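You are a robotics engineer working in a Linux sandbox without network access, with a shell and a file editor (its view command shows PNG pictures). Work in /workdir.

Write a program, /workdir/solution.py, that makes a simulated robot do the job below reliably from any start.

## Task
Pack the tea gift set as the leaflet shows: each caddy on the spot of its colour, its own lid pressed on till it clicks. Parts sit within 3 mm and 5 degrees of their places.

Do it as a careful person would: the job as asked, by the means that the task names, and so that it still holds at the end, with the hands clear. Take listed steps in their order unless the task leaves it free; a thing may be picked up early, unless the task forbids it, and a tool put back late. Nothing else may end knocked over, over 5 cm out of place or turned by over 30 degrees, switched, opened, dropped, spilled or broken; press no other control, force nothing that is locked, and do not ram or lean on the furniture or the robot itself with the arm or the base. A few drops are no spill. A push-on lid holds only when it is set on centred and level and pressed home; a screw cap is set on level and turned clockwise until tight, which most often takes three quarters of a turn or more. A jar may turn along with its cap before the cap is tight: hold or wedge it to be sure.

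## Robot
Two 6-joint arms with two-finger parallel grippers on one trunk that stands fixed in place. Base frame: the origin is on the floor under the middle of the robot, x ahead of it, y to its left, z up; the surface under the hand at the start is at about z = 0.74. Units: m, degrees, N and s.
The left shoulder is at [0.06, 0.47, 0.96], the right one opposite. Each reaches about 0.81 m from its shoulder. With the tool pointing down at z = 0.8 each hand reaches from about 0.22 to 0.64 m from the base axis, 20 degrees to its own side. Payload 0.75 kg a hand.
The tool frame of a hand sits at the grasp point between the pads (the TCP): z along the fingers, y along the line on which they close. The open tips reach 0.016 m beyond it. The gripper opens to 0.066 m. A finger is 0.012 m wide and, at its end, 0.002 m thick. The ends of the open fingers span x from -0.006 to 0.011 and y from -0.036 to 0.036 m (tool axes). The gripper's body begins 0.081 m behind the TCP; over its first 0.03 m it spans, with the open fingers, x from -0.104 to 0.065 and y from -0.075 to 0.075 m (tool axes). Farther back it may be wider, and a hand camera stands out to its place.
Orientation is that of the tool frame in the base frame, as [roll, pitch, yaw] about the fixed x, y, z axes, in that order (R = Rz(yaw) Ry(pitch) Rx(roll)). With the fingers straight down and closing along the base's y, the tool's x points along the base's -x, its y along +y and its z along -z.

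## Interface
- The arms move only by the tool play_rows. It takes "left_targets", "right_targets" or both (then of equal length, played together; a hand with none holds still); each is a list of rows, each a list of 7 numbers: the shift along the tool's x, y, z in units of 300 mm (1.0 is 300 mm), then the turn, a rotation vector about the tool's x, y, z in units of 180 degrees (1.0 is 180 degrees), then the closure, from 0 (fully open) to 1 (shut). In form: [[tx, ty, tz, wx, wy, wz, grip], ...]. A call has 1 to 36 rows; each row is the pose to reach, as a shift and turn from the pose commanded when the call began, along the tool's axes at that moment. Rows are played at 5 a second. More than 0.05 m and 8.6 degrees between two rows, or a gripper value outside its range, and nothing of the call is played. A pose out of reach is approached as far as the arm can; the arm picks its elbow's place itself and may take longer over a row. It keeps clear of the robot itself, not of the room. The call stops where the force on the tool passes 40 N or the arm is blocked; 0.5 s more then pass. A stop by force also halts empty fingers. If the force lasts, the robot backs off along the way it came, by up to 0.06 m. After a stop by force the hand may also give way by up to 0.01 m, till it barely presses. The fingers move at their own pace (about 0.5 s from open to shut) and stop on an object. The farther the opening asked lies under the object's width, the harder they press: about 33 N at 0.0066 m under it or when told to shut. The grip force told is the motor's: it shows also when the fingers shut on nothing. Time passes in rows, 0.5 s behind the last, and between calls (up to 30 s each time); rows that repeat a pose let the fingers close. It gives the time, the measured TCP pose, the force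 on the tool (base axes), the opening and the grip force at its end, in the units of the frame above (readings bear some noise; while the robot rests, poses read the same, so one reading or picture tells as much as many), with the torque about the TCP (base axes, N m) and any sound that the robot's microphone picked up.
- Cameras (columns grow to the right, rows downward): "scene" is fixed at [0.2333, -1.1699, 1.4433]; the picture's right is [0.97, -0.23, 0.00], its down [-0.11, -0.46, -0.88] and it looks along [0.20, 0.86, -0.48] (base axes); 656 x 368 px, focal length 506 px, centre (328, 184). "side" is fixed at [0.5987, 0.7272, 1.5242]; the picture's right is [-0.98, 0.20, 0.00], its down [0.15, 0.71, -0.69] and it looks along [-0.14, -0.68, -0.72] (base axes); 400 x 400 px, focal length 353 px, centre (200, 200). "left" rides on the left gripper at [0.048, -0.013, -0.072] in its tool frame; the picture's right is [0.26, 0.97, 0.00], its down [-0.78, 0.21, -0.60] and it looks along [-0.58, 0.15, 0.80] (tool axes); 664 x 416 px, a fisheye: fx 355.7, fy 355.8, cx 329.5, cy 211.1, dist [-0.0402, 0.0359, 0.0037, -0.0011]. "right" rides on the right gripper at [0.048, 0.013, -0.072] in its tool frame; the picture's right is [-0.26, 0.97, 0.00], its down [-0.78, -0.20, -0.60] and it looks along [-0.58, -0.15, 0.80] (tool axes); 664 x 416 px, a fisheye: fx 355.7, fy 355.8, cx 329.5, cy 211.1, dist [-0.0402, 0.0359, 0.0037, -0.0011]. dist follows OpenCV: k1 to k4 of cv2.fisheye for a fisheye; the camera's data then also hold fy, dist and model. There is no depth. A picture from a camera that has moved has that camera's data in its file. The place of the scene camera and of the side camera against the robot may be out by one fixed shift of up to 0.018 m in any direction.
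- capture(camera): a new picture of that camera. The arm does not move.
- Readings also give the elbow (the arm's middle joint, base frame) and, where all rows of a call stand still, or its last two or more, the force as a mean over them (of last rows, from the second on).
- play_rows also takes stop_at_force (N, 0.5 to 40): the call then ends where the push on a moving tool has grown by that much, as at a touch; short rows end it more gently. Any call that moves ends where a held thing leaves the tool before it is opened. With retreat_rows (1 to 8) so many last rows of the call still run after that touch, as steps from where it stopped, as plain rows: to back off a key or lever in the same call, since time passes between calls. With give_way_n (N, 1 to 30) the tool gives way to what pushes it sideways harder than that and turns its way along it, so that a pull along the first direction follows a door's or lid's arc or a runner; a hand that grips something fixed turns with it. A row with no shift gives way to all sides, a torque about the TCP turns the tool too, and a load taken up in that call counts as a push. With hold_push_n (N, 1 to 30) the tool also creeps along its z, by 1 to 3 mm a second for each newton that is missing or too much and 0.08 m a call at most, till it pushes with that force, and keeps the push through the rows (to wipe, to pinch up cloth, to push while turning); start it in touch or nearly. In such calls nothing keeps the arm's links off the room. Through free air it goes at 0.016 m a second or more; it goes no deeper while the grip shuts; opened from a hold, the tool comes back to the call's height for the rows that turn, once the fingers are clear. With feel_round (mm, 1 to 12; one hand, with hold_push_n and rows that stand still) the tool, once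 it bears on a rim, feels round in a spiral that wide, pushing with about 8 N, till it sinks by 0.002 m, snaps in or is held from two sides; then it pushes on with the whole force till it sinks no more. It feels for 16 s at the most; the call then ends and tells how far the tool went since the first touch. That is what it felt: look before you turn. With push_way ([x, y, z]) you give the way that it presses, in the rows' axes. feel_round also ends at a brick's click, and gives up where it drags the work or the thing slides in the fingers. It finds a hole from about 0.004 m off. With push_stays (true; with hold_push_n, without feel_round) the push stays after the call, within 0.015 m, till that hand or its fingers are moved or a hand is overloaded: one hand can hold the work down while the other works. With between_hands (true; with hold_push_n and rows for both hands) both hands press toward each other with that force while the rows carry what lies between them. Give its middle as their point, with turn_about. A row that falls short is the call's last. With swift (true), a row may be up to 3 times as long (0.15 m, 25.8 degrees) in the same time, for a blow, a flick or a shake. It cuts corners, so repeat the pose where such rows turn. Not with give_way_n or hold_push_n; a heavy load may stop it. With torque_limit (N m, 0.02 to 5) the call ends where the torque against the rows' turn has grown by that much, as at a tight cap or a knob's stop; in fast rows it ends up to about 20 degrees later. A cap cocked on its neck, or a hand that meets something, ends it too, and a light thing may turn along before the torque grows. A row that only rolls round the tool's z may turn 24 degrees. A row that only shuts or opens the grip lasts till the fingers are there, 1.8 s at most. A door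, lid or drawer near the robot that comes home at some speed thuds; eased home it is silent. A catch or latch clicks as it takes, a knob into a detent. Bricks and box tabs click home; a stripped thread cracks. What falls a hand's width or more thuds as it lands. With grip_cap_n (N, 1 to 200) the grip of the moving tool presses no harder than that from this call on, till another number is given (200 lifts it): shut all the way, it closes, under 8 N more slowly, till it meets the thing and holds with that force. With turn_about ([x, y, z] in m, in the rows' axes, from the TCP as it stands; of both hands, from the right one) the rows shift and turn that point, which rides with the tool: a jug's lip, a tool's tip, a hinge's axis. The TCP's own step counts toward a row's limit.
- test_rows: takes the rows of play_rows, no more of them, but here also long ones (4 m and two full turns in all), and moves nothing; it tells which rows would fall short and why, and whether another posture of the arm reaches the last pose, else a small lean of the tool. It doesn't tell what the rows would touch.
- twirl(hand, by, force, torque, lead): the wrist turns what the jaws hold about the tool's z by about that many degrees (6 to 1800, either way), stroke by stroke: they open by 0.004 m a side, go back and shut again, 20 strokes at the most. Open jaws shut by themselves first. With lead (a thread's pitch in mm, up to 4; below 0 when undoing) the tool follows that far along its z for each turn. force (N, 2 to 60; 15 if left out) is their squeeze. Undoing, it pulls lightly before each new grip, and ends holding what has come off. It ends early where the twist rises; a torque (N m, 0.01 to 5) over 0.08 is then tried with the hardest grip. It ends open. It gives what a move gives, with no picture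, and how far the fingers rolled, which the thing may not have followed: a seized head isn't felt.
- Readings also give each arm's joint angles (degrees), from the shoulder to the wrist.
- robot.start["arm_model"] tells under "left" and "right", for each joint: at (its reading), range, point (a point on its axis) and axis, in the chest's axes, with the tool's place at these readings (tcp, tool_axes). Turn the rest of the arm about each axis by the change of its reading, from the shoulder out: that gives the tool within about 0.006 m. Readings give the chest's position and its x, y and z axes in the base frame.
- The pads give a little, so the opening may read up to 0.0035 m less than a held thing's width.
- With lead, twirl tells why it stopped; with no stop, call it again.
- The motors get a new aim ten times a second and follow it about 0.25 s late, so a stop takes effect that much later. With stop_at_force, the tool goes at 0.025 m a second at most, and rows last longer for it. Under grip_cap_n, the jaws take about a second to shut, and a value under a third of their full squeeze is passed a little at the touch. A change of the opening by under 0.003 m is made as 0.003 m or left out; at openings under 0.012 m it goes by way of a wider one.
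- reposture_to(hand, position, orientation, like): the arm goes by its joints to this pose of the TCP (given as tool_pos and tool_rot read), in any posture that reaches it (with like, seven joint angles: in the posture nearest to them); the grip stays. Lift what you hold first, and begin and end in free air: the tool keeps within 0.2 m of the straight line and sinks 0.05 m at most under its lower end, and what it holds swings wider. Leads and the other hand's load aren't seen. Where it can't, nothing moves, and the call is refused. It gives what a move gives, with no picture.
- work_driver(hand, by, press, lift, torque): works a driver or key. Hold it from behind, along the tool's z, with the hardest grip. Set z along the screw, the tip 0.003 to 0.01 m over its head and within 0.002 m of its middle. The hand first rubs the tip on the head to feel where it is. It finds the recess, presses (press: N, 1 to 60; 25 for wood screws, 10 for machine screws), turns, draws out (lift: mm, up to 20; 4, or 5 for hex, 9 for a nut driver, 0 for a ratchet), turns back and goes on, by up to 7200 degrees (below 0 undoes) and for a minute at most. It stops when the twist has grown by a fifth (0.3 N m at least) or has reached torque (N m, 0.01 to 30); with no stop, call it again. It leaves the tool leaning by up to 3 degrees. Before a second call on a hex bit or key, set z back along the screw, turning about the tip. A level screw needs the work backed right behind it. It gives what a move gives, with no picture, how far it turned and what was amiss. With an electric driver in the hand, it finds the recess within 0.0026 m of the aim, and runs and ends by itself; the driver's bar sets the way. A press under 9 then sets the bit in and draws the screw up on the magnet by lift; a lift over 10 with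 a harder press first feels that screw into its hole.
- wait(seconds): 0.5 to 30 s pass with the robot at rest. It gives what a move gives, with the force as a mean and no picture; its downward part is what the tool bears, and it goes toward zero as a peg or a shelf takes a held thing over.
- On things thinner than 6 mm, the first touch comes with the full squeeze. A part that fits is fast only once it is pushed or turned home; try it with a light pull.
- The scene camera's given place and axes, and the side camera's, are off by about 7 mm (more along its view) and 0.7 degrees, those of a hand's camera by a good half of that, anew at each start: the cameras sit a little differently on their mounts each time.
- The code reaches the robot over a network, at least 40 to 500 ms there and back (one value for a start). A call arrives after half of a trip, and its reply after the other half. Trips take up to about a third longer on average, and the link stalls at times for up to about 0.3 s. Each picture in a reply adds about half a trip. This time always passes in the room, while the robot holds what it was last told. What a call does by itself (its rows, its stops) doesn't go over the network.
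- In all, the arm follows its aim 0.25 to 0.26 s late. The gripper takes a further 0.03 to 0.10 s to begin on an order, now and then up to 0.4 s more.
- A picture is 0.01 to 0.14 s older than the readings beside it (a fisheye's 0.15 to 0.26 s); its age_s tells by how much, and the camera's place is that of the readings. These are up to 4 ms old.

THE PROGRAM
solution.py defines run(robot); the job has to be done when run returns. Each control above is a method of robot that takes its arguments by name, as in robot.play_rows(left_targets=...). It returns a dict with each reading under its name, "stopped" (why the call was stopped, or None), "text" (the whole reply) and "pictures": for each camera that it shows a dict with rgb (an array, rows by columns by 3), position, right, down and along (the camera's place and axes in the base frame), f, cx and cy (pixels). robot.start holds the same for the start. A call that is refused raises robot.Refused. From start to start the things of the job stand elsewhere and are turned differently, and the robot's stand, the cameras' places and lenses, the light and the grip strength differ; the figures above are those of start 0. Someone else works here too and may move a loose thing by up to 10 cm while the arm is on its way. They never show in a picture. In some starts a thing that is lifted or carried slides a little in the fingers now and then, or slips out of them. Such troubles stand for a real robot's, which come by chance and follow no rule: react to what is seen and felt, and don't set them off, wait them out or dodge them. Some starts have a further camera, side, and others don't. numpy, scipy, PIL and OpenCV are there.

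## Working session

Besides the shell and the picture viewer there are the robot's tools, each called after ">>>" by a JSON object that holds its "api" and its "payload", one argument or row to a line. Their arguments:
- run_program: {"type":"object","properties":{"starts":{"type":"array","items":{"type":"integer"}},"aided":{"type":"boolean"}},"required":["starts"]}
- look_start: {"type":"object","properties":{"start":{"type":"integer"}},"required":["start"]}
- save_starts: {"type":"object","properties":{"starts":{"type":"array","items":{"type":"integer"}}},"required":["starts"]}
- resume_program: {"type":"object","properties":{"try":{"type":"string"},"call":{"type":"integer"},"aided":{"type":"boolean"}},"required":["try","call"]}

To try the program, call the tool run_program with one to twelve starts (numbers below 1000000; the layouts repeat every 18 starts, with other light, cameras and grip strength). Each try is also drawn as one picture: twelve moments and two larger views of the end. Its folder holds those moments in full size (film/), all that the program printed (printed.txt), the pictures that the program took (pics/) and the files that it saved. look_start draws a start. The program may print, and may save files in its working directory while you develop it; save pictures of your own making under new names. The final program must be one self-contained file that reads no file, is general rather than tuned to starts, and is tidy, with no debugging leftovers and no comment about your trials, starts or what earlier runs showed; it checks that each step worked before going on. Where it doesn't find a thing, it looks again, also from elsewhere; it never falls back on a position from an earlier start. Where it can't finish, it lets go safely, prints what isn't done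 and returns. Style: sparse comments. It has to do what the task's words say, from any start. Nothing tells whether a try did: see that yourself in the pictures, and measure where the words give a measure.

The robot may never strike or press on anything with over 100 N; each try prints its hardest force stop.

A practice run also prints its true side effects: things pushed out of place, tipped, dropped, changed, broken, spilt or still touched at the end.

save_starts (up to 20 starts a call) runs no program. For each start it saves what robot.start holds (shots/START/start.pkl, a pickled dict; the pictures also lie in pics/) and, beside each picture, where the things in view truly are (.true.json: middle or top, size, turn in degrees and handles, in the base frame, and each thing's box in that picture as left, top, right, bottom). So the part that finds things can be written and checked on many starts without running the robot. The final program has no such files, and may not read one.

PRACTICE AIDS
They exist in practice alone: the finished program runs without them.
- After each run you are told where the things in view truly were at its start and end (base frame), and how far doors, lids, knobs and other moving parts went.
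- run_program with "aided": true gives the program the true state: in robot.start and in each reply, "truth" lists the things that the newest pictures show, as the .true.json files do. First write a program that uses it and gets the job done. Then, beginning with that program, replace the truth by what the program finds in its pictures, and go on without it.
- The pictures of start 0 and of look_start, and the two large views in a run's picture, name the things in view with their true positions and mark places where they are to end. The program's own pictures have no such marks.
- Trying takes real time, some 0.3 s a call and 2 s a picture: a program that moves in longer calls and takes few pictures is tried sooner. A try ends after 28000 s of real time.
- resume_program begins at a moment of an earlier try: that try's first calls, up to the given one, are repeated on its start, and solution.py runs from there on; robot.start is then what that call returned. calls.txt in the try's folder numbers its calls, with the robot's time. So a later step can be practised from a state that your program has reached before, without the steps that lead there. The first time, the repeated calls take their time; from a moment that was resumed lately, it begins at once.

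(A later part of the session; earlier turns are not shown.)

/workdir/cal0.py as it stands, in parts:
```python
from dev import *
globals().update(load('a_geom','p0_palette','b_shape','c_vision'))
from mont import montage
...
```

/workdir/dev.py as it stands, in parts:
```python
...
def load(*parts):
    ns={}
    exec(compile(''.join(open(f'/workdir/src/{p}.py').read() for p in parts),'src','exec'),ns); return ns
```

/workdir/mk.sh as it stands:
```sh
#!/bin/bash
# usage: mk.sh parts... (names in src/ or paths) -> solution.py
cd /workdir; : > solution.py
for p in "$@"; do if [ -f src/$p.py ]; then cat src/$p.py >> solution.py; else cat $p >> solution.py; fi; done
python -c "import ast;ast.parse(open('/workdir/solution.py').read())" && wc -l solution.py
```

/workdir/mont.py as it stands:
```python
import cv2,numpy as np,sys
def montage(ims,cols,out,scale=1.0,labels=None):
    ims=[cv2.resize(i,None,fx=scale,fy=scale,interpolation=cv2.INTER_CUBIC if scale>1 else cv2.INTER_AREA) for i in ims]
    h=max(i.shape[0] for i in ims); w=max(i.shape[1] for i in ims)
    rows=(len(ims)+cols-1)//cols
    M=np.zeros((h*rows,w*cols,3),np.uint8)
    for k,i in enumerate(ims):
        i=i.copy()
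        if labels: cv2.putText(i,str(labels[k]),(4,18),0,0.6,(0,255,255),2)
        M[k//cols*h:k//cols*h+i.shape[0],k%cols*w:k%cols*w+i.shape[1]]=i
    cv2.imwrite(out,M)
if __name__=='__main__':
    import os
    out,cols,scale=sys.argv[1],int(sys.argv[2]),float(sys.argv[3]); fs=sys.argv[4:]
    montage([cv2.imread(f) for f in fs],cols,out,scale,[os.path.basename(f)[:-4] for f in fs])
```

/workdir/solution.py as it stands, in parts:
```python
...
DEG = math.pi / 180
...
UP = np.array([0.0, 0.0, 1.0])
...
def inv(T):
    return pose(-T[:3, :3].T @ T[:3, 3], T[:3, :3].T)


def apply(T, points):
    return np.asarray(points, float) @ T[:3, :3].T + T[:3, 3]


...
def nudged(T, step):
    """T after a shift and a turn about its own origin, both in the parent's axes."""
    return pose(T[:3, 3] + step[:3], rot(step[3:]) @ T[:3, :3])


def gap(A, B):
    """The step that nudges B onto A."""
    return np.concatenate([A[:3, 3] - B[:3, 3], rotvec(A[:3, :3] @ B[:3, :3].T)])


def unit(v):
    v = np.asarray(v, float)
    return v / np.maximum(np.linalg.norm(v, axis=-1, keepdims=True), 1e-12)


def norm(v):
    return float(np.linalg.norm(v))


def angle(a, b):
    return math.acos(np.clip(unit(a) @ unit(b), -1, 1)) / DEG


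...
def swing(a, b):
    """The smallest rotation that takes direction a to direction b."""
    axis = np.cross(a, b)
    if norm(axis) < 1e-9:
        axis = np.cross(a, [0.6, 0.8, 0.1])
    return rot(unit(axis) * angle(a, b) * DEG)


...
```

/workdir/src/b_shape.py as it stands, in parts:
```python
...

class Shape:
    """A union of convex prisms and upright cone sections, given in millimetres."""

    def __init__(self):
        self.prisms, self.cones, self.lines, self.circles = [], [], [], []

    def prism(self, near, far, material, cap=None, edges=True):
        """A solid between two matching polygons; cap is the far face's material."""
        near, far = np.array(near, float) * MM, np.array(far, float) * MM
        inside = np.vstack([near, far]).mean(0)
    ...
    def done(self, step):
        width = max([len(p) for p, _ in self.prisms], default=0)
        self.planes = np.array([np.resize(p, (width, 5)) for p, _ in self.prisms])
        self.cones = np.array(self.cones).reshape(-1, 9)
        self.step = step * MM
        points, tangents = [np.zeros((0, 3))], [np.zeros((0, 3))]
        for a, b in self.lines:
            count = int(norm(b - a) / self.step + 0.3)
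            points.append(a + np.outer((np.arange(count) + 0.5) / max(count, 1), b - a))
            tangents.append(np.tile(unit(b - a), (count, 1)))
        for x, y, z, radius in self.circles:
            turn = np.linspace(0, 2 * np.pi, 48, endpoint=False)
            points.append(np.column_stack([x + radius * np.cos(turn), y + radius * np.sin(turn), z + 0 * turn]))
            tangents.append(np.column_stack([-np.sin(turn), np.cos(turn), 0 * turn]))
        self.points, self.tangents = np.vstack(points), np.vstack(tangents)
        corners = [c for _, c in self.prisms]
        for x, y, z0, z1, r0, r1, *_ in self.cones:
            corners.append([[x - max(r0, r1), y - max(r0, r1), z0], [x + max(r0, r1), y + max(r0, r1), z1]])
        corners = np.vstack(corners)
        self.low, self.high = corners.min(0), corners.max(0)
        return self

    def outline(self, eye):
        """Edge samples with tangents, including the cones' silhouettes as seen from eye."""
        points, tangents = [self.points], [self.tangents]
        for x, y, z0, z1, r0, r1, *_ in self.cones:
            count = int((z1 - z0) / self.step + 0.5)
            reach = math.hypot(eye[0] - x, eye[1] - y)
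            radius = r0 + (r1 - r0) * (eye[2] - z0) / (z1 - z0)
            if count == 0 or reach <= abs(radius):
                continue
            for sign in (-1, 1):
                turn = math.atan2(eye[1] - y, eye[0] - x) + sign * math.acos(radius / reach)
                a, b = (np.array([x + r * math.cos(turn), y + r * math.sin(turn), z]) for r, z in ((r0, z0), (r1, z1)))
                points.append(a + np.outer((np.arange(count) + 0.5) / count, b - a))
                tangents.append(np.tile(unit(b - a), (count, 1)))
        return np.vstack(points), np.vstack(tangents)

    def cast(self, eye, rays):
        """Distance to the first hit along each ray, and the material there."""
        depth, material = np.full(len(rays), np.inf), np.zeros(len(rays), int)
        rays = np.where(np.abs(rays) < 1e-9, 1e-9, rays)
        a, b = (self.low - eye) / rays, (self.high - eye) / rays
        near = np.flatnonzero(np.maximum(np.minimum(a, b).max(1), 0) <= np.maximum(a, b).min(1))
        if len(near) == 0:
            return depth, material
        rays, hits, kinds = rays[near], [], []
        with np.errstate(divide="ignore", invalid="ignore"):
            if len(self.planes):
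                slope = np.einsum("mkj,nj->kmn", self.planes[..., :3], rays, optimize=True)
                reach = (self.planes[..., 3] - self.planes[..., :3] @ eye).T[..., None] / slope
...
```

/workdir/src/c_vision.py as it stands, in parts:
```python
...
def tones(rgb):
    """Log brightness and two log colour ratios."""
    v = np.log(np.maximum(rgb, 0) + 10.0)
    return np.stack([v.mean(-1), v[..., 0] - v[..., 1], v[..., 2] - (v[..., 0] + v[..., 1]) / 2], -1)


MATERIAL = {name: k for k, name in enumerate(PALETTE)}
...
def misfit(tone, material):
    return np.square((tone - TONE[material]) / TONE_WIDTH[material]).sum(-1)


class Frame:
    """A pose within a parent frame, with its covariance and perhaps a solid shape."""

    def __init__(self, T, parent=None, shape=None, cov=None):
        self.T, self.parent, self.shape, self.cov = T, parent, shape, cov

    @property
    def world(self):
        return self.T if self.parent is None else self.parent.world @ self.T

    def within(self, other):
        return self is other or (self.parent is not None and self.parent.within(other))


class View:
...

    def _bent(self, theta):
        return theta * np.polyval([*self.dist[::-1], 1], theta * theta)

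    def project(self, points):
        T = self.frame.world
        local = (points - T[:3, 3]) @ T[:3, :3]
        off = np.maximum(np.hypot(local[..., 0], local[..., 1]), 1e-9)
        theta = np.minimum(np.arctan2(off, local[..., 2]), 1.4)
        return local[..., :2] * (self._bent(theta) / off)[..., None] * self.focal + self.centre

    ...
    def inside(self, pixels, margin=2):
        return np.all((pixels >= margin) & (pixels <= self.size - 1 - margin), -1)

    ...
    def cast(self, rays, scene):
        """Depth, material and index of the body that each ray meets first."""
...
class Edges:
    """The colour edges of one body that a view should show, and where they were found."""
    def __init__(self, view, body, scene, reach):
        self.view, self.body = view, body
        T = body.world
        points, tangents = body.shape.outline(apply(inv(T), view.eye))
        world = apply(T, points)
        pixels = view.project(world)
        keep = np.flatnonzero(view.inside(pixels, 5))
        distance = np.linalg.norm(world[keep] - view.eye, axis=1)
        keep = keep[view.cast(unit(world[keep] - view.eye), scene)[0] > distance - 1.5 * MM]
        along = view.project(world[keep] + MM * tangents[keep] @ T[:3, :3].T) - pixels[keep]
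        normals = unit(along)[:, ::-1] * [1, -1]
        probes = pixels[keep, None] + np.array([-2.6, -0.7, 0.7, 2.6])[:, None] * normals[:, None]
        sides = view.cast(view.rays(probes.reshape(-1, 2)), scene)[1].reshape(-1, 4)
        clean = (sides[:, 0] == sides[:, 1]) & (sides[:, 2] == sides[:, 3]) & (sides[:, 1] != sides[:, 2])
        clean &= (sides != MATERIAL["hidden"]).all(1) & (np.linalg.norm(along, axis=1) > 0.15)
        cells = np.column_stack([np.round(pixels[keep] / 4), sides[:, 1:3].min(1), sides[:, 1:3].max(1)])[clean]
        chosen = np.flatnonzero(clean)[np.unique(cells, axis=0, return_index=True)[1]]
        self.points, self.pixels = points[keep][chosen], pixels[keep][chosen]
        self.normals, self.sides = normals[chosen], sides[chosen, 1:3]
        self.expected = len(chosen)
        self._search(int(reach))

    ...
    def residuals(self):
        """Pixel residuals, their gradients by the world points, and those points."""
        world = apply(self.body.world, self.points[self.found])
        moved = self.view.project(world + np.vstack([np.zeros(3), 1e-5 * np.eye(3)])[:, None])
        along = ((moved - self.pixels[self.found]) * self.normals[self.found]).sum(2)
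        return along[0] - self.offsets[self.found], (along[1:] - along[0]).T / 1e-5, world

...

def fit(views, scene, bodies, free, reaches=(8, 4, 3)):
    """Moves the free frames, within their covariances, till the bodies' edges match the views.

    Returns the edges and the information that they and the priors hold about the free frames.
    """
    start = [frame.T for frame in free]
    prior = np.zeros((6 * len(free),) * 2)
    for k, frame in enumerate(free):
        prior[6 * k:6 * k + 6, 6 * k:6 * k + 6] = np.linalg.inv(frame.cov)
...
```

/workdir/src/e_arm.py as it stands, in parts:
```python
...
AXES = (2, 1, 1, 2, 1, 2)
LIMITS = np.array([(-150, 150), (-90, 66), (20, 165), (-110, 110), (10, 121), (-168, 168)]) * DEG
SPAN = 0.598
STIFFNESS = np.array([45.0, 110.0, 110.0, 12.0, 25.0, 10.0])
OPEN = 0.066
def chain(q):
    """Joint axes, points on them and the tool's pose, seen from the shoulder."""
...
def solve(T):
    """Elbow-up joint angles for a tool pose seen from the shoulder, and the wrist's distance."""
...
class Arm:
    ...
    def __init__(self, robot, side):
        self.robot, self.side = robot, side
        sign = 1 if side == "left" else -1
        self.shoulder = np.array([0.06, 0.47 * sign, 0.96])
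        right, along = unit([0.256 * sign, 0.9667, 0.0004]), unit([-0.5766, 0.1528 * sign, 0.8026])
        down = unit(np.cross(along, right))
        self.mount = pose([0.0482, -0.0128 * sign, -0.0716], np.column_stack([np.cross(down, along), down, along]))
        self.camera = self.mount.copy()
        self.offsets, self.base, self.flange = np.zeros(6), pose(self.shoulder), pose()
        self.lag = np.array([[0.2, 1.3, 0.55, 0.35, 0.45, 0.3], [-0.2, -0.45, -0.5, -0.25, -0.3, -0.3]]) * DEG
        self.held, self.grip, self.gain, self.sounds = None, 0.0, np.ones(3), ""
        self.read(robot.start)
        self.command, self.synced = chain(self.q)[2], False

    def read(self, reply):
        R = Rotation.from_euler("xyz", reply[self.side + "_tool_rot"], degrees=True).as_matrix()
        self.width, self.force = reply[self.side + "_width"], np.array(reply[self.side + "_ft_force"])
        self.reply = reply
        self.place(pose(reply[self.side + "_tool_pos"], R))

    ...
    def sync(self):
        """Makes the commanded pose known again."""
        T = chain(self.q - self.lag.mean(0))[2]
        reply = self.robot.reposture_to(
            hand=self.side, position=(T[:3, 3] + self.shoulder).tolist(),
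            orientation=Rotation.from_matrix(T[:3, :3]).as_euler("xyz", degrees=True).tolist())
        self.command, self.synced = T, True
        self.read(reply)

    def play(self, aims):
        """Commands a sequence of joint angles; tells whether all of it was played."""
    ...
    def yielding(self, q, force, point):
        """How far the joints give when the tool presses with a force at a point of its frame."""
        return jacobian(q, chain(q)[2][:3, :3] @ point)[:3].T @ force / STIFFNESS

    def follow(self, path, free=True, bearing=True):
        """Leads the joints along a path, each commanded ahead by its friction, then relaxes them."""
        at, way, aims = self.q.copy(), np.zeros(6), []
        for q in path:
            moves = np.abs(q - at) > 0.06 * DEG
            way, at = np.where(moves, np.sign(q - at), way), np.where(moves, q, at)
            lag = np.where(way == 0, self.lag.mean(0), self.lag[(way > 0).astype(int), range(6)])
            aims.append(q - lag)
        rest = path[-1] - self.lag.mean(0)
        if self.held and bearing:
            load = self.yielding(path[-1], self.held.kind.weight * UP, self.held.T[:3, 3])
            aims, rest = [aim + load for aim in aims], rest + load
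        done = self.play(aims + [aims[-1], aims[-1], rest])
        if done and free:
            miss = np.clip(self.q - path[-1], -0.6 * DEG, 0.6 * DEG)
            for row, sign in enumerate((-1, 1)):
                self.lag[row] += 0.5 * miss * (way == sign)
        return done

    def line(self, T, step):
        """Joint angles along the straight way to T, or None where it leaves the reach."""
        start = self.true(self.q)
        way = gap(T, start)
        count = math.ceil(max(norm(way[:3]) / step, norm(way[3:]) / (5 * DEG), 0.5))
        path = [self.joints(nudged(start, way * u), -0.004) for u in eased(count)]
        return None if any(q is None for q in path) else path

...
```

>>> {"api": "run_program", "payload": {
  "starts": [0]
}}

```text
start 0: the program crashed; ended at 140 s after 72 calls; force stops 1, the hardest at 45 N; side effects: tea board is still touched; picture: runs/007_start0/film.png
truly, at the start (base frame, m): long divider middle [0.485, -0.22, 0.765], turned 0.0 degrees; short divider middle [0.33, -0.02, 0.765], turned -90.0 degrees; short divider middle [0.37, -0.02, 0.765], turned -90.0 degrees; short divider middle [0.41, -0.02, 0.765], turned -90.0 degrees; green tea caddy middle [0.518, 0.427, 0.778], turned -141.0 degrees; tea cup middle [0.639, 0.237, 0.773], turned 40.0 degrees; blue tea caddy middle [0.525, 0.28, 0.778], turned -90.0 degrees; tea cup middle [0.525, 0.195, 0.773], turned -90.0 degrees; orange tea caddy middle [0.619, 0.444, 0.775], turned 30.0 degrees; tea cup middle [0.431, 0.208, 0.773], turned 61.0 degrees; black tea caddy middle [0.423, 0.378, 0.778], turned -74.0 degrees; tea cup middle [0.31, 0.414, 0.773], turned 24.0 degrees; case cover middle [0.487, -0.41, 0.803], turned -1.0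 degrees; green caddy lid middle [0.597, 0.329, 0.756], turned 73.0 degrees; blue caddy lid middle [0.325, 0.342, 0.756], turned -86.0 degrees; orange caddy lid middle [0.355, 0.186, 0.756], turned -81.0 degrees
truly, at the end (base frame, m): long divider middle [0.485, -0.22, 0.765], turned 0.0 degrees; short divider middle [0.33, -0.02, 0.765], turned -90.0 degrees; short divider middle [0.37, -0.02, 0.765], turned -90.0 degrees; short divider middle [0.41, -0.02, 0.765], turned -90.0 degrees; green tea caddy middle [0.518, 0.427, 0.778], turned -141.0 degrees; tea cup middle [0.639, 0.237, 0.773], turned 40.0 degrees; blue tea caddy middle [0.525, 0.28, 0.778], turned -90.0 degrees; tea cup middle [0.525, 0.195, 0.773], turned -90.0 degrees; orange tea caddy middle [0.619, 0.444, 0.775], turned 30.0 degrees; tea cup middle [0.431, 0.208, 0.773], turned 61.0 degrees; black tea caddy middle [0.423, 0.378, 0.778], turned -74.0 degrees; tea cup middle [0.31, 0.414, 0.773], turned 24.0 degrees; case cover middle [0.487, -0.41, 0.803], turned -1.0 degrees; green caddy lid middle [0.597, 0.329, 0.756], turned 73.0 degrees; blue caddy lid middle [0.325, 0.342, 0.756], turned -86.0 degrees; orange caddy lid middle [0.355, 0.186, 0.756], turned -81.0 degrees
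  0.12 -0.07 -0.19] [-1.2 -1.5 -4.9]
fast -1 87.0 [-0.01  2.17  0.77  0.26  0.45  0.18] [ -7.4   0.6 -29.3]
fast  1 89.2 [-0.09  0.87 -0.54 -0.14  0.24 -0.01] [ 0.5 -1.3 -6.1]
fast -1 91.5 [-0.05  2.53  0.22  0.37  0.43  0.16] [ -5.3   0.5 -29.6]
fast  1 93.7 [-0.26  0.86 -0.01  0.    0.32 -0.08] [-2.4 -2.7 -9.4]
fast -1 95.9 [ 0.08  2.17  0.43  0.1   0.57 -0.25] [ -6.1   1.2 -27.3]
fast  1 98.1 [ 0.07  0.74 -0.37 -0.14  0.4   0.22] [-0.7  0.3 -6. ]
fast -1 100.3 [0.08 1.93 1.17 0.29 0.09 0.33] [ -7.8   1.6 -28.8]
fast  1 102.5 [-0.14  0.56 -0.1  -0.25  0.32  0.01] [-1.4 -2.1 -5.7]
fast -1 104.7 [ 0.15  2.08  1.   -0.2   0.21  0.56] [ -7.6   1.2 -29.4]
fast  1 106.9 [-0.33  0.14  0.49  0.13 -0.25 -0.44] [-1.8 -3.2 -4.2]
fast -1 109.1 [-0.1   2.25  0.6   0.31  0.22 -0.29] [ -6.   -0.3 -28.7]
fast  1 111.3 [ 0.03  0.37  0.55 -0.5  -0.34  0.15] [-2.3 -1.  -6.9]
down 0.794 [-2.  -0.2 -3.2] [-0.   0.3 -0.2] [ 3.2 -0.1  0.2]
down 0.788 [-0.2 -0.4 -3.5] [-0.3  0.1  0.3] [ 2.8 -0.1  0.2]
down 0.782 [-2.8 -1.1 -5.1] [-0.2  0.6 -0.4] [ 0.7  0.4 -0.4]
down 0.776 [-2.1  0.8 -3.1] [-0.2  0.3  0.3] [ 3.5  0.1 -0.6]
down 0.77 [-1.4 -1.1 -1.8] [-0.2  0.1 -0.3] [2.2 0.5 0.2]
down 0.764 [-1.5 -0.4 -1.2] [ 0.   0.3 -0.2] [-0.6  0.5  0.8]
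down 0.758 [ 1.4 -0.3  4.7] [ 0.1 -0.5  0.2] [-2.6  0.8  4.2]
down 0.752 [ 5.4 -0.4 10.5] [ 0.5 -1.2 -0.3] [-1.6  0.4  8.9]
F 2 True meas [-0.   0.2  6.8] dq [-0.01 -0.   -0.07  0.01  0.18 -0.02] e [-0.01 -0.68 -0.45 -0.   -0.27 -0.02] tau [ 0.15 -4.57 -2.64  0.03 -0.82  0.  ]
F 5 True meas [ 6.2  0.2 12.7] dq [-0.03 -0.07  0.05  0.12  0.12 -0.22] e [-0.03 -1.77 -0.9   0.08 -1.01 -0.22] tau [ 0.12 -9.49 -6.59 -0.03 -2.35 -0.02]
F 10 True meas [14.4  0.2 22.7] dq [ 0.   -0.09  0.03 -0.26  0.27  0.3 ] e [ 0.   -3.48 -1.87 -0.34 -1.98  0.3 ] tau [ 3.000e-02 -1.775e+01 -1.292e+01 -6.000e-02 -4.890e+00  1.000e-02]
F 15 True meas [15.1 -0.1 33.7] dq [-0.07 -0.16  0.09  0.07  0.37 -0.12] e [-0.07 -5.24 -2.77 -0.05 -3.01 -0.12] tau [-1.500e-01 -2.513e+01 -1.728e+01 -1.400e-01 -6.220e+00 -2.000e-02]
Traceback (most recent call last):
  File "solution.py", line 613, in run
    J=jacobian(a.q); w=np.r_[a.reply['right_mean force'],a.reply['right_moment']]
                             ~~~~~~~^^^^^^^^^^^^^^^^^^^^
KeyError: 'right_mean force'
```

```bash
cd /workdir && head -46 runs/007_start0/printed.txt
```

```text
repost -1 13.4 [0.07 1.43 0.4  0.24 0.55 0.09] [ -5.    1.3 -19.1]
repost  1 16.2 [ 0.02  0.6   0.42 -0.14  0.16  0.27] [-3.5 -0.2 -9.1]
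repost -1 19.1 [-0.01  2.15  0.6   0.05  0.33  0.24] [ -6.2   0.1 -27.8]
repost  1 21.9 [ 0.06  0.59  0.45 -0.19  0.23  0.16] [-4.   0.1 -9.4]
repost -1 24.7 [ 0.01  2.09  0.66 -0.25  0.02  0.3 ] [ -5.5  -0.5 -27.1]
repost  1 27.6 [-0.01  0.31  0.62 -0.15 -0.35 -0.22] [-2.5 -0.5 -6.7]
repost -1 30.4 [-0.06  2.1   0.85  0.35  0.33 -0.2 ] [ -7.3   0.3 -28.9]
repost  1 33.2 [ 0.04  0.38  0.33 -0.1  -0.23 -0.11] [-1.5  0.2 -5.7]
repost -1 36.0 [-0.07  2.15  0.78  0.15  0.24  0.03] [ -6.8  -0.3 -28.9]
repost  1 38.8 [-0.02  0.34  0.67 -0.15 -0.43 -0.23] [-2.5 -0.6 -7.2]
repost -1 41.7 [-0.02  2.12  0.7   0.2   0.26  0.12] [ -6.4   0.3 -28. ]
repost  1 44.5 [-0.06  0.4   0.48 -0.03  0.2  -0.25] [-3.7 -0.7 -7.5]
slow -1 48.7 [ 0.18  1.88  1.28 -0.25  0.21  0.27] [ -8.7   1.4 -29.2]
slow  1 52.0 [-0.09  0.55 -0.   -0.36  0.03  0.04] [-1.  -1.8 -5.8]
slow -1 55.1 [ 0.1   2.17  0.56  0.02  0.54 -0.08] [ -6.7   1.2 -28.1]
slow  1 58.4 [-0.16  0.31  0.49  0.26 -0.33 -0.28] [-1.8 -1.1 -5.9]
slow -1 61.6 [0.13 2.28 0.77 0.15 0.24 0.03] [ -6.8   1.8 -30.1]
slow  1 64.8 [-0.3   0.25  0.48  0.28 -0.07 -0.32] [-2.5 -2.4 -5.6]
slow -1 68.0 [0.03 2.25 0.72 0.01 0.4  0.13] [ -7.1   0.4 -29.8]
slow  1 71.2 [-0.18  0.17  0.32 -0.01 -0.13 -0.1 ] [-1.5 -1.9 -3.7]
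slow -1 74.4 [ 0.06  1.97  1.12  0.07 -0.11  0.21] [ -7.    0.9 -28.6]
slow  1 77.6 [-0.2   0.25  0.49  0.2  -0.26 -0.36] [-2.  -1.6 -5.3]
slow -1 80.8 [0.23 2.27 0.47 0.31 0.34 0.09] [ -5.7   3.3 -28.3]
slow  1 84.0 [-0.17  0.38  0.16  0.12 -0.07 -0.19] [-1.2 -1.5 -4.9]
fast -1 87.0 [-0.01  2.17  0.77  0.26  0.45  0.18] [ -7.4   0.6 -29.3]
fast  1 89.2 [-0.09  0.87 -0.54 -0.14  0.24 -0.01] [ 0.5 -1.3 -6.1]
fast -1 91.5 [-0.05  2.53  0.22  0.37  0.43  0.16] [ -5.3   0.5 -29.6]
fast  1 93.7 [-0.26  0.86 -0.01  0.    0.32 -0.08] [-2.4 -2.7 -9.4]
fast -1 95.9 [ 0.08  2.17  0.43  0.1   0.57 -0.25] [ -6.1   1.2 -27.3]
fast  1 98.1 [ 0.07  0.74 -0.37 -0.14  0.4   0.22] [-0.7  0.3 -6. ]
fast -1 100.3 [0.08 1.93 1.17 0.29 0.09 0.33] [ -7.8   1.6 -28.8]
fast  1 102.5 [-0.14  0.56 -0.1  -0.25  0.32  0.01] [-1.4 -2.1 -5.7]
fast -1 104.7 [ 0.15  2.08  1.   -0.2   0.21  0.56] [ -7.6   1.2 -29.4]
fast  1 106.9 [-0.33  0.14  0.49  0.13 -0.25 -0.44] [-1.8 -3.2 -4.2]
fast -1 109.1 [-0.1   2.25  0.6   0.31  0.22 -0.29] [ -6.   -0.3 -28.7]
fast  1 111.3 [ 0.03  0.37  0.55 -0.5  -0.34  0.15] [-2.3 -1.  -6.9]
down 0.794 [-2.  -0.2 -3.2] [-0.   0.3 -0.2] [ 3.2 -0.1  0.2]
down 0.788 [-0.2 -0.4 -3.5] [-0.3  0.1  0.3] [ 2.8 -0.1  0.2]
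down 0.782 [-2.8 -1.1 -5.1] [-0.2  0.6 -0.4] [ 0.7  0.4 -0.4]
down 0.776 [-2.1  0.8 -3.1] [-0.2  0.3  0.3] [ 3.5  0.1 -0.6]
down 0.77 [-1.4 -1.1 -1.8] [-0.2  0.1 -0.3] [2.2 0.5 0.2]
down 0.764 [-1.5 -0.4 -1.2] [ 0.   0.3 -0.2] [-0.6  0.5  0.8]
down 0.758 [ 1.4 -0.3  4.7] [ 0.1 -0.5  0.2] [-2.6  0.8  4.2]
down 0.752 [ 5.4 -0.4 10.5] [ 0.5 -1.2 -0.3] [-1.6  0.4  8.9]
F 2 True meas [-0.   0.2  6.8] dq [-0.01 -0.   -0.07  0.01  0.18 -0.02] e [-0.01 -0.68 -0.45 -0.   -0.27 -0.02] tau [ 0.15 -4.57 -2.64  0.03 -0.82  0.  ]
F 5 True meas [ 6.2  0.2 12.7] dq [-0.03 -0.07  0.05  0.12  0.12 -0.22] e [-0.03 -1.77 -0.9   0.08 -1.01 -0.22] tau [ 0.12 -9.49 -6.59 -0.03 -2.35 -0.02]
```

```bash
cd /workdir
python - <<'E'
s=open('src/e_arm.py').read()
s=s.replace("STIFFNESS = np.array([45.0, 110.0, 110.0, 12.0, 25.0, 10.0])","STIFFNESS = np.array([45.0, 265.0, 300.0, 15.0, 100.0, 15.0])")
s=s.replace("LIMITS = np.array([(-150, 150), (-90, 66), (20, 165), (-110, 110), (10, 121), (-168, 168)]) * DEG","LIMITS = np.array([(-120, 120), (-60, 66), (20, 160), (-150, 150), (10, 120), (-166, 166)]) * DEG")
s=s.replace("self.lag = np.array([[0.2, 1.3, 0.55, 0.35, 0.45, 0.3], [-0.2, -0.45, -0.5, -0.25, -0.3, -0.3]]) * DEG","self.lag = np.array([[0.15, 2.2, 0.95, 0.2, 0.35, 0.2], [-0.15, 0.3, 0.1, -0.2, -0.2, -0.2]]) * DEG")
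s=s.replace("self.command, self.synced = chain(self.q)[2], False\n\n    def read","self.command, self.synced = chain(self.q - self.trail(self.q))[2], False\n\n    def read")
s=s.replace("chain(self.q - self.lag.mean(0))[2]","chain(self.q - self.trail(self.q))[2]")
a=s.index("    def follow("); b=s.index("    def line(")
s=s[:a]+'''    def trail(self, q, way=np.zeros(6)):
        """How far the joints stay off their command after moving the given way."""
        lag = self.lag.mean(0) + way * (self.lag[1] - self.lag[0]) / 2
        lag[1] *= max(0.5, norm(chain(q)[1][3, :2]) / 0.52)
        if self.held:
            lag += self.yielding(q, -self.held.kind.weight * UP, self.held.T[:3, 3])
        return lag

    def follow(self, path, free=True, hold=2):
        """Leads the joints along a path, each commanded ahead by its friction; in free air that is relearnt."""
        at, way, aims = self.q.copy(), np.zeros(6), []
        for q in path:
            moves = np.abs(q - at) > 0.05 * DEG
            way, at = np.where(moves, np.sign(q - at), way), np.where(moves, q, at)
            aims.append(q - self.trail(q, way))
        done = self.play(aims + aims[-1:] * hold)
        if done and free:
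            miss = np.clip(self.q - path[-1], -0.5 * DEG, 0.5 * DEG) * np.abs(way)
            self.lag += miss * (0.35 + 0.15 * np.outer([-1, 1], way))
        return done

'''+s[b:]
open('src/e_arm.py','w').write(s)

s=open('src/b_shape.py').read()
s=s.replace('''        self.low, self.high = corners.min(0), corners.max(0)
        return self
''','''        self.low, self.high = corners.min(0), corners.max(0)
        self.middle, self.radius = (self.low + self.high) / 2, norm(self.high - self.low) / 2
        self.looks = {}
        return self

    def distance(self, points):
        """A lower bound of each point's distance from the solid."""
        nearest = np.full(len(points), np.inf)
        if len(self.planes):
            nearest = (self.planes[..., :3] @ points.T - self.planes[..., 3:4]).max(1).min(0)
        if len(self.cones):
            x, y, z0, z1, r0, r1 = self.cones.T[:6, :, None]
            px, py, pz = points.T
            radial = np.hypot(px - x, py - y) - r0 - (r1 - r0) * np.clip((pz - z0) / (z1 - z0), 0, 1)
            nearest = np.minimum(nearest, np.maximum(radial, np.maximum(z0 - pz, pz - z1)).min(0))
        return nearest

    def look(self, k):
        """Surface points seen from direction k and their materials, small areas favoured."""
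        if k not in self.looks:
            grid = np.stack(np.meshgrid(*[np.linspace(-1, 1, 70)] * 2, [0]), -1).reshape(-1, 3)
            eye = self.middle + 0.35 * DIRECTIONS[k]
            rays = unit(self.middle + self.radius * grid @ swing(UP, DIRECTIONS[k]).T - eye)
            depth, material = self.cast(eye, rays)
            hit = np.flatnonzero(np.isfinite(depth) & (material > MATERIAL["hidden"]))
            hit = hit[np.argsort(material[hit], kind="stable")]
            share = np.cumsum(np.bincount(material[hit])[material[hit]] ** -0.5)
            hit = hit[np.searchsorted(share, (np.arange(48) + 0.5) / 48 * share[-1])]
            self.looks[k] = eye + depth[hit, None] * rays[hit], material[hit]
        return self.looks[k]
''')
s=s.replace('''class Shape:
''','''DIRECTIONS = np.array([[math.sqrt(1 - z * z) * math.cos(2.4 * k), math.sqrt(1 - z * z) * math.sin(2.4 * k), z]
                       for k, z in enumerate(np.linspace(-0.99, 0.99, 100))])


class Shape:
''')
open('src/b_shape.py','w').write(s)

s=open('src/c_vision.py').read()
a=s.index("def fit(")
s=s[:a]+'''def fit(views, scene, reaches, free, cov):
    """Moves the free frames, within their joint covariance, till the bodies' edges match the views.

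    reaches tells for each body how many pixels off its edges may be at first.
    Returns the edges and the frames' new covariance.
    """
    start, prior = [frame.T for frame in free], np.linalg.inv(cov)
    passes = 2 + max(0, math.ceil(math.log(max(reaches.values(), default=3) / 5, 1.8)))
    edges, info = [], prior
    for level in range(passes):
        edges = [Edges(view, body, scene, max(3, reach / 1.8 ** level))
                 for view in views for body, reach in reaches.items()]
        for share in np.geomspace(1 / 2, 1 / 6, 4):
            info = prior.copy()
            pull = prior @ np.concatenate([gap(T, frame.T) for T, frame in zip(start, free)])
            for edge in (e for e in edges if e.found.any()):
                residual, gradient, world = edge.residuals()
                J = np.zeros((len(residual), len(pull)))
                for k, frame in enumerate(free):
                    sign = edge.body.within(frame) - edge.view.frame.within(frame)
                    if sign:
                        R = np.eye(3) if frame.parent is None else frame.parent.world[:3, :3]
                        lever = np.cross(world - frame.world[:3, 3], gradient)
                        J[:, 6 * k:6 * k + 6] = sign * np.hstack([gradient @ R, lever @ R])
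                width = max(0.6, share * edge.reach)
                weight = 1 / np.square(1 + np.square(residual / (2 * width))) / (0.5 + len(residual) / 60)
                info += (J.T * weight) @ J
                pull -= J.T @ (weight * residual)
            for frame, step in zip(free, np.linalg.solve(info, pull).reshape(-1, 6)):
                frame.T = nudged(frame.T, step)
    return edges, np.linalg.inv(info)


def agreement(views, shape, poses):
    """How well the views' colours bear out the shape at each pose, from -1 to 1."""
    R, total, count = poses[:, :3, :3], np.zeros(len(poses)), np.zeros(len(poses))
    middles = R @ shape.middle + poses[:, :3, 3]
    for view in views:
        seen = np.flatnonzero(view.inside(view.project(middles), -20))
        toward = np.einsum("nij,ni->nj", R[seen], view.eye - middles[seen])
        nearest = (toward @ DIRECTIONS.T).argmax(1)
        for k in np.unique(nearest):
            group, (points, material) = seen[nearest == k], shape.look(k)
            pixels = view.project(points @ R[group].transpose(0, 2, 1) + poses[group, None, :3, 3])
            x, y = np.moveaxis(np.clip(pixels / 2 + 0.25, 0, view.size // 2 - 1).astype(int), -1, 0)
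            clear = view.inside(pixels) & view.clear[y, x]
            total[group] += (view.evidence[material, y, x] * clear).sum(1)
            count[group] += clear.sum(1)
    return total / (count + 24)
'''
s=s.replace("        self.view, self.body = view, body\n","        self.view, self.body, self.reach = view, body, reach\n")
s=s.replace('''    """A pose within a parent frame, with its covariance and perhaps a solid shape."""

    def __init__(self, T, parent=None, shape=None, cov=None):
        self.T, self.parent, self.shape, self.cov = T, parent, shape, cov
''','''    """A pose within a parent frame, perhaps with a solid shape."""

    def __init__(self, T, parent=None, shape=None):
        self.T, self.parent, self.shape = T, parent, shape
''')
s=s.replace('''    def _bent(self, theta):''','''    def grid(self, step):
        return np.stack(np.meshgrid(*(np.arange(step / 2 - 0.5, n, step) for n in self.size)), -1)

    def weigh(self, known):
        """Rates each pixel for each material against the ground, leaving out what known bodies cover."""
        tone = tones(cv2.resize(self.rgb, self.size // 2, interpolation=cv2.INTER_AREA))
        likeness = np.exp(-np.array([misfit(tone, m) for m in MATERIAL.values()], np.float32) / 12)
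        ground = np.maximum(likeness[[MATERIAL["mat"], MATERIAL["table"]]].max(0), 0.2)
        self.evidence = np.array([cv2.dilate(layer, np.ones((2, 2))) for layer in likeness - ground])
        grid = self.grid(8)
        covered = np.isfinite(self.cast(self.rays(grid.reshape(-1, 2)), known)[0]).reshape(grid.shape[:2])
        self.clear = cv2.resize(covered.astype(np.float32), self.size // 2) < 0.3

    def shows(self, body):
        centre = apply(body.world, body.shape.middle)
        off = math.asin(min(1.0, body.shape.radius / norm(centre - self.eye))) / DEG
        return off > 60 or angle(centre - self.eye, self.frame.world[:3, 2]) < 62 + off

    def _bent(self, theta):''')
open('src/c_vision_new.py','w').write(s)
E
cp src/c_vision.py old_vision.py; mv src/c_vision_new.py src/c_vision.py; cp old_vision.py src/old_vision.py; sed -i "s/'c_vision'/'old_vision'/" cal0.py
python - <<'E'
import cv2,pickle
L=pickle.load(open('/workdir/runs/003_start0/log.pkl','rb')); L1=pickle.load(open('/workdir/runs/003_start1/log.pkl','rb'))
g=lambda L,t,k:[x for x in L if x['tag']==t][k]['pictures']['left']['rgb'][:,:,::-1]
import sys; sys.path.insert(0,'/workdir')
from mont import montage
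import numpy as np
G=lambda i:(255*(i/255.)**.7).astype('uint8')
montage([G(g(L,'tea cup',0)[80:260,170:350]),G(g(L,'tea cup',1)[0:180,180:360+80]),G(g(L1,'blue caddy lid',2)[0:130,340:520]),G(g(L1,'blue tea caddy',0)[40:220,230:410]),G(g(L,'blue caddy lid',1)[0:180,350:530]),G(g(L,'tea cup',1)[50:200,400:560])],3,'/workdir/v/a.png',2.6)
E
```

```text
(no output)
```

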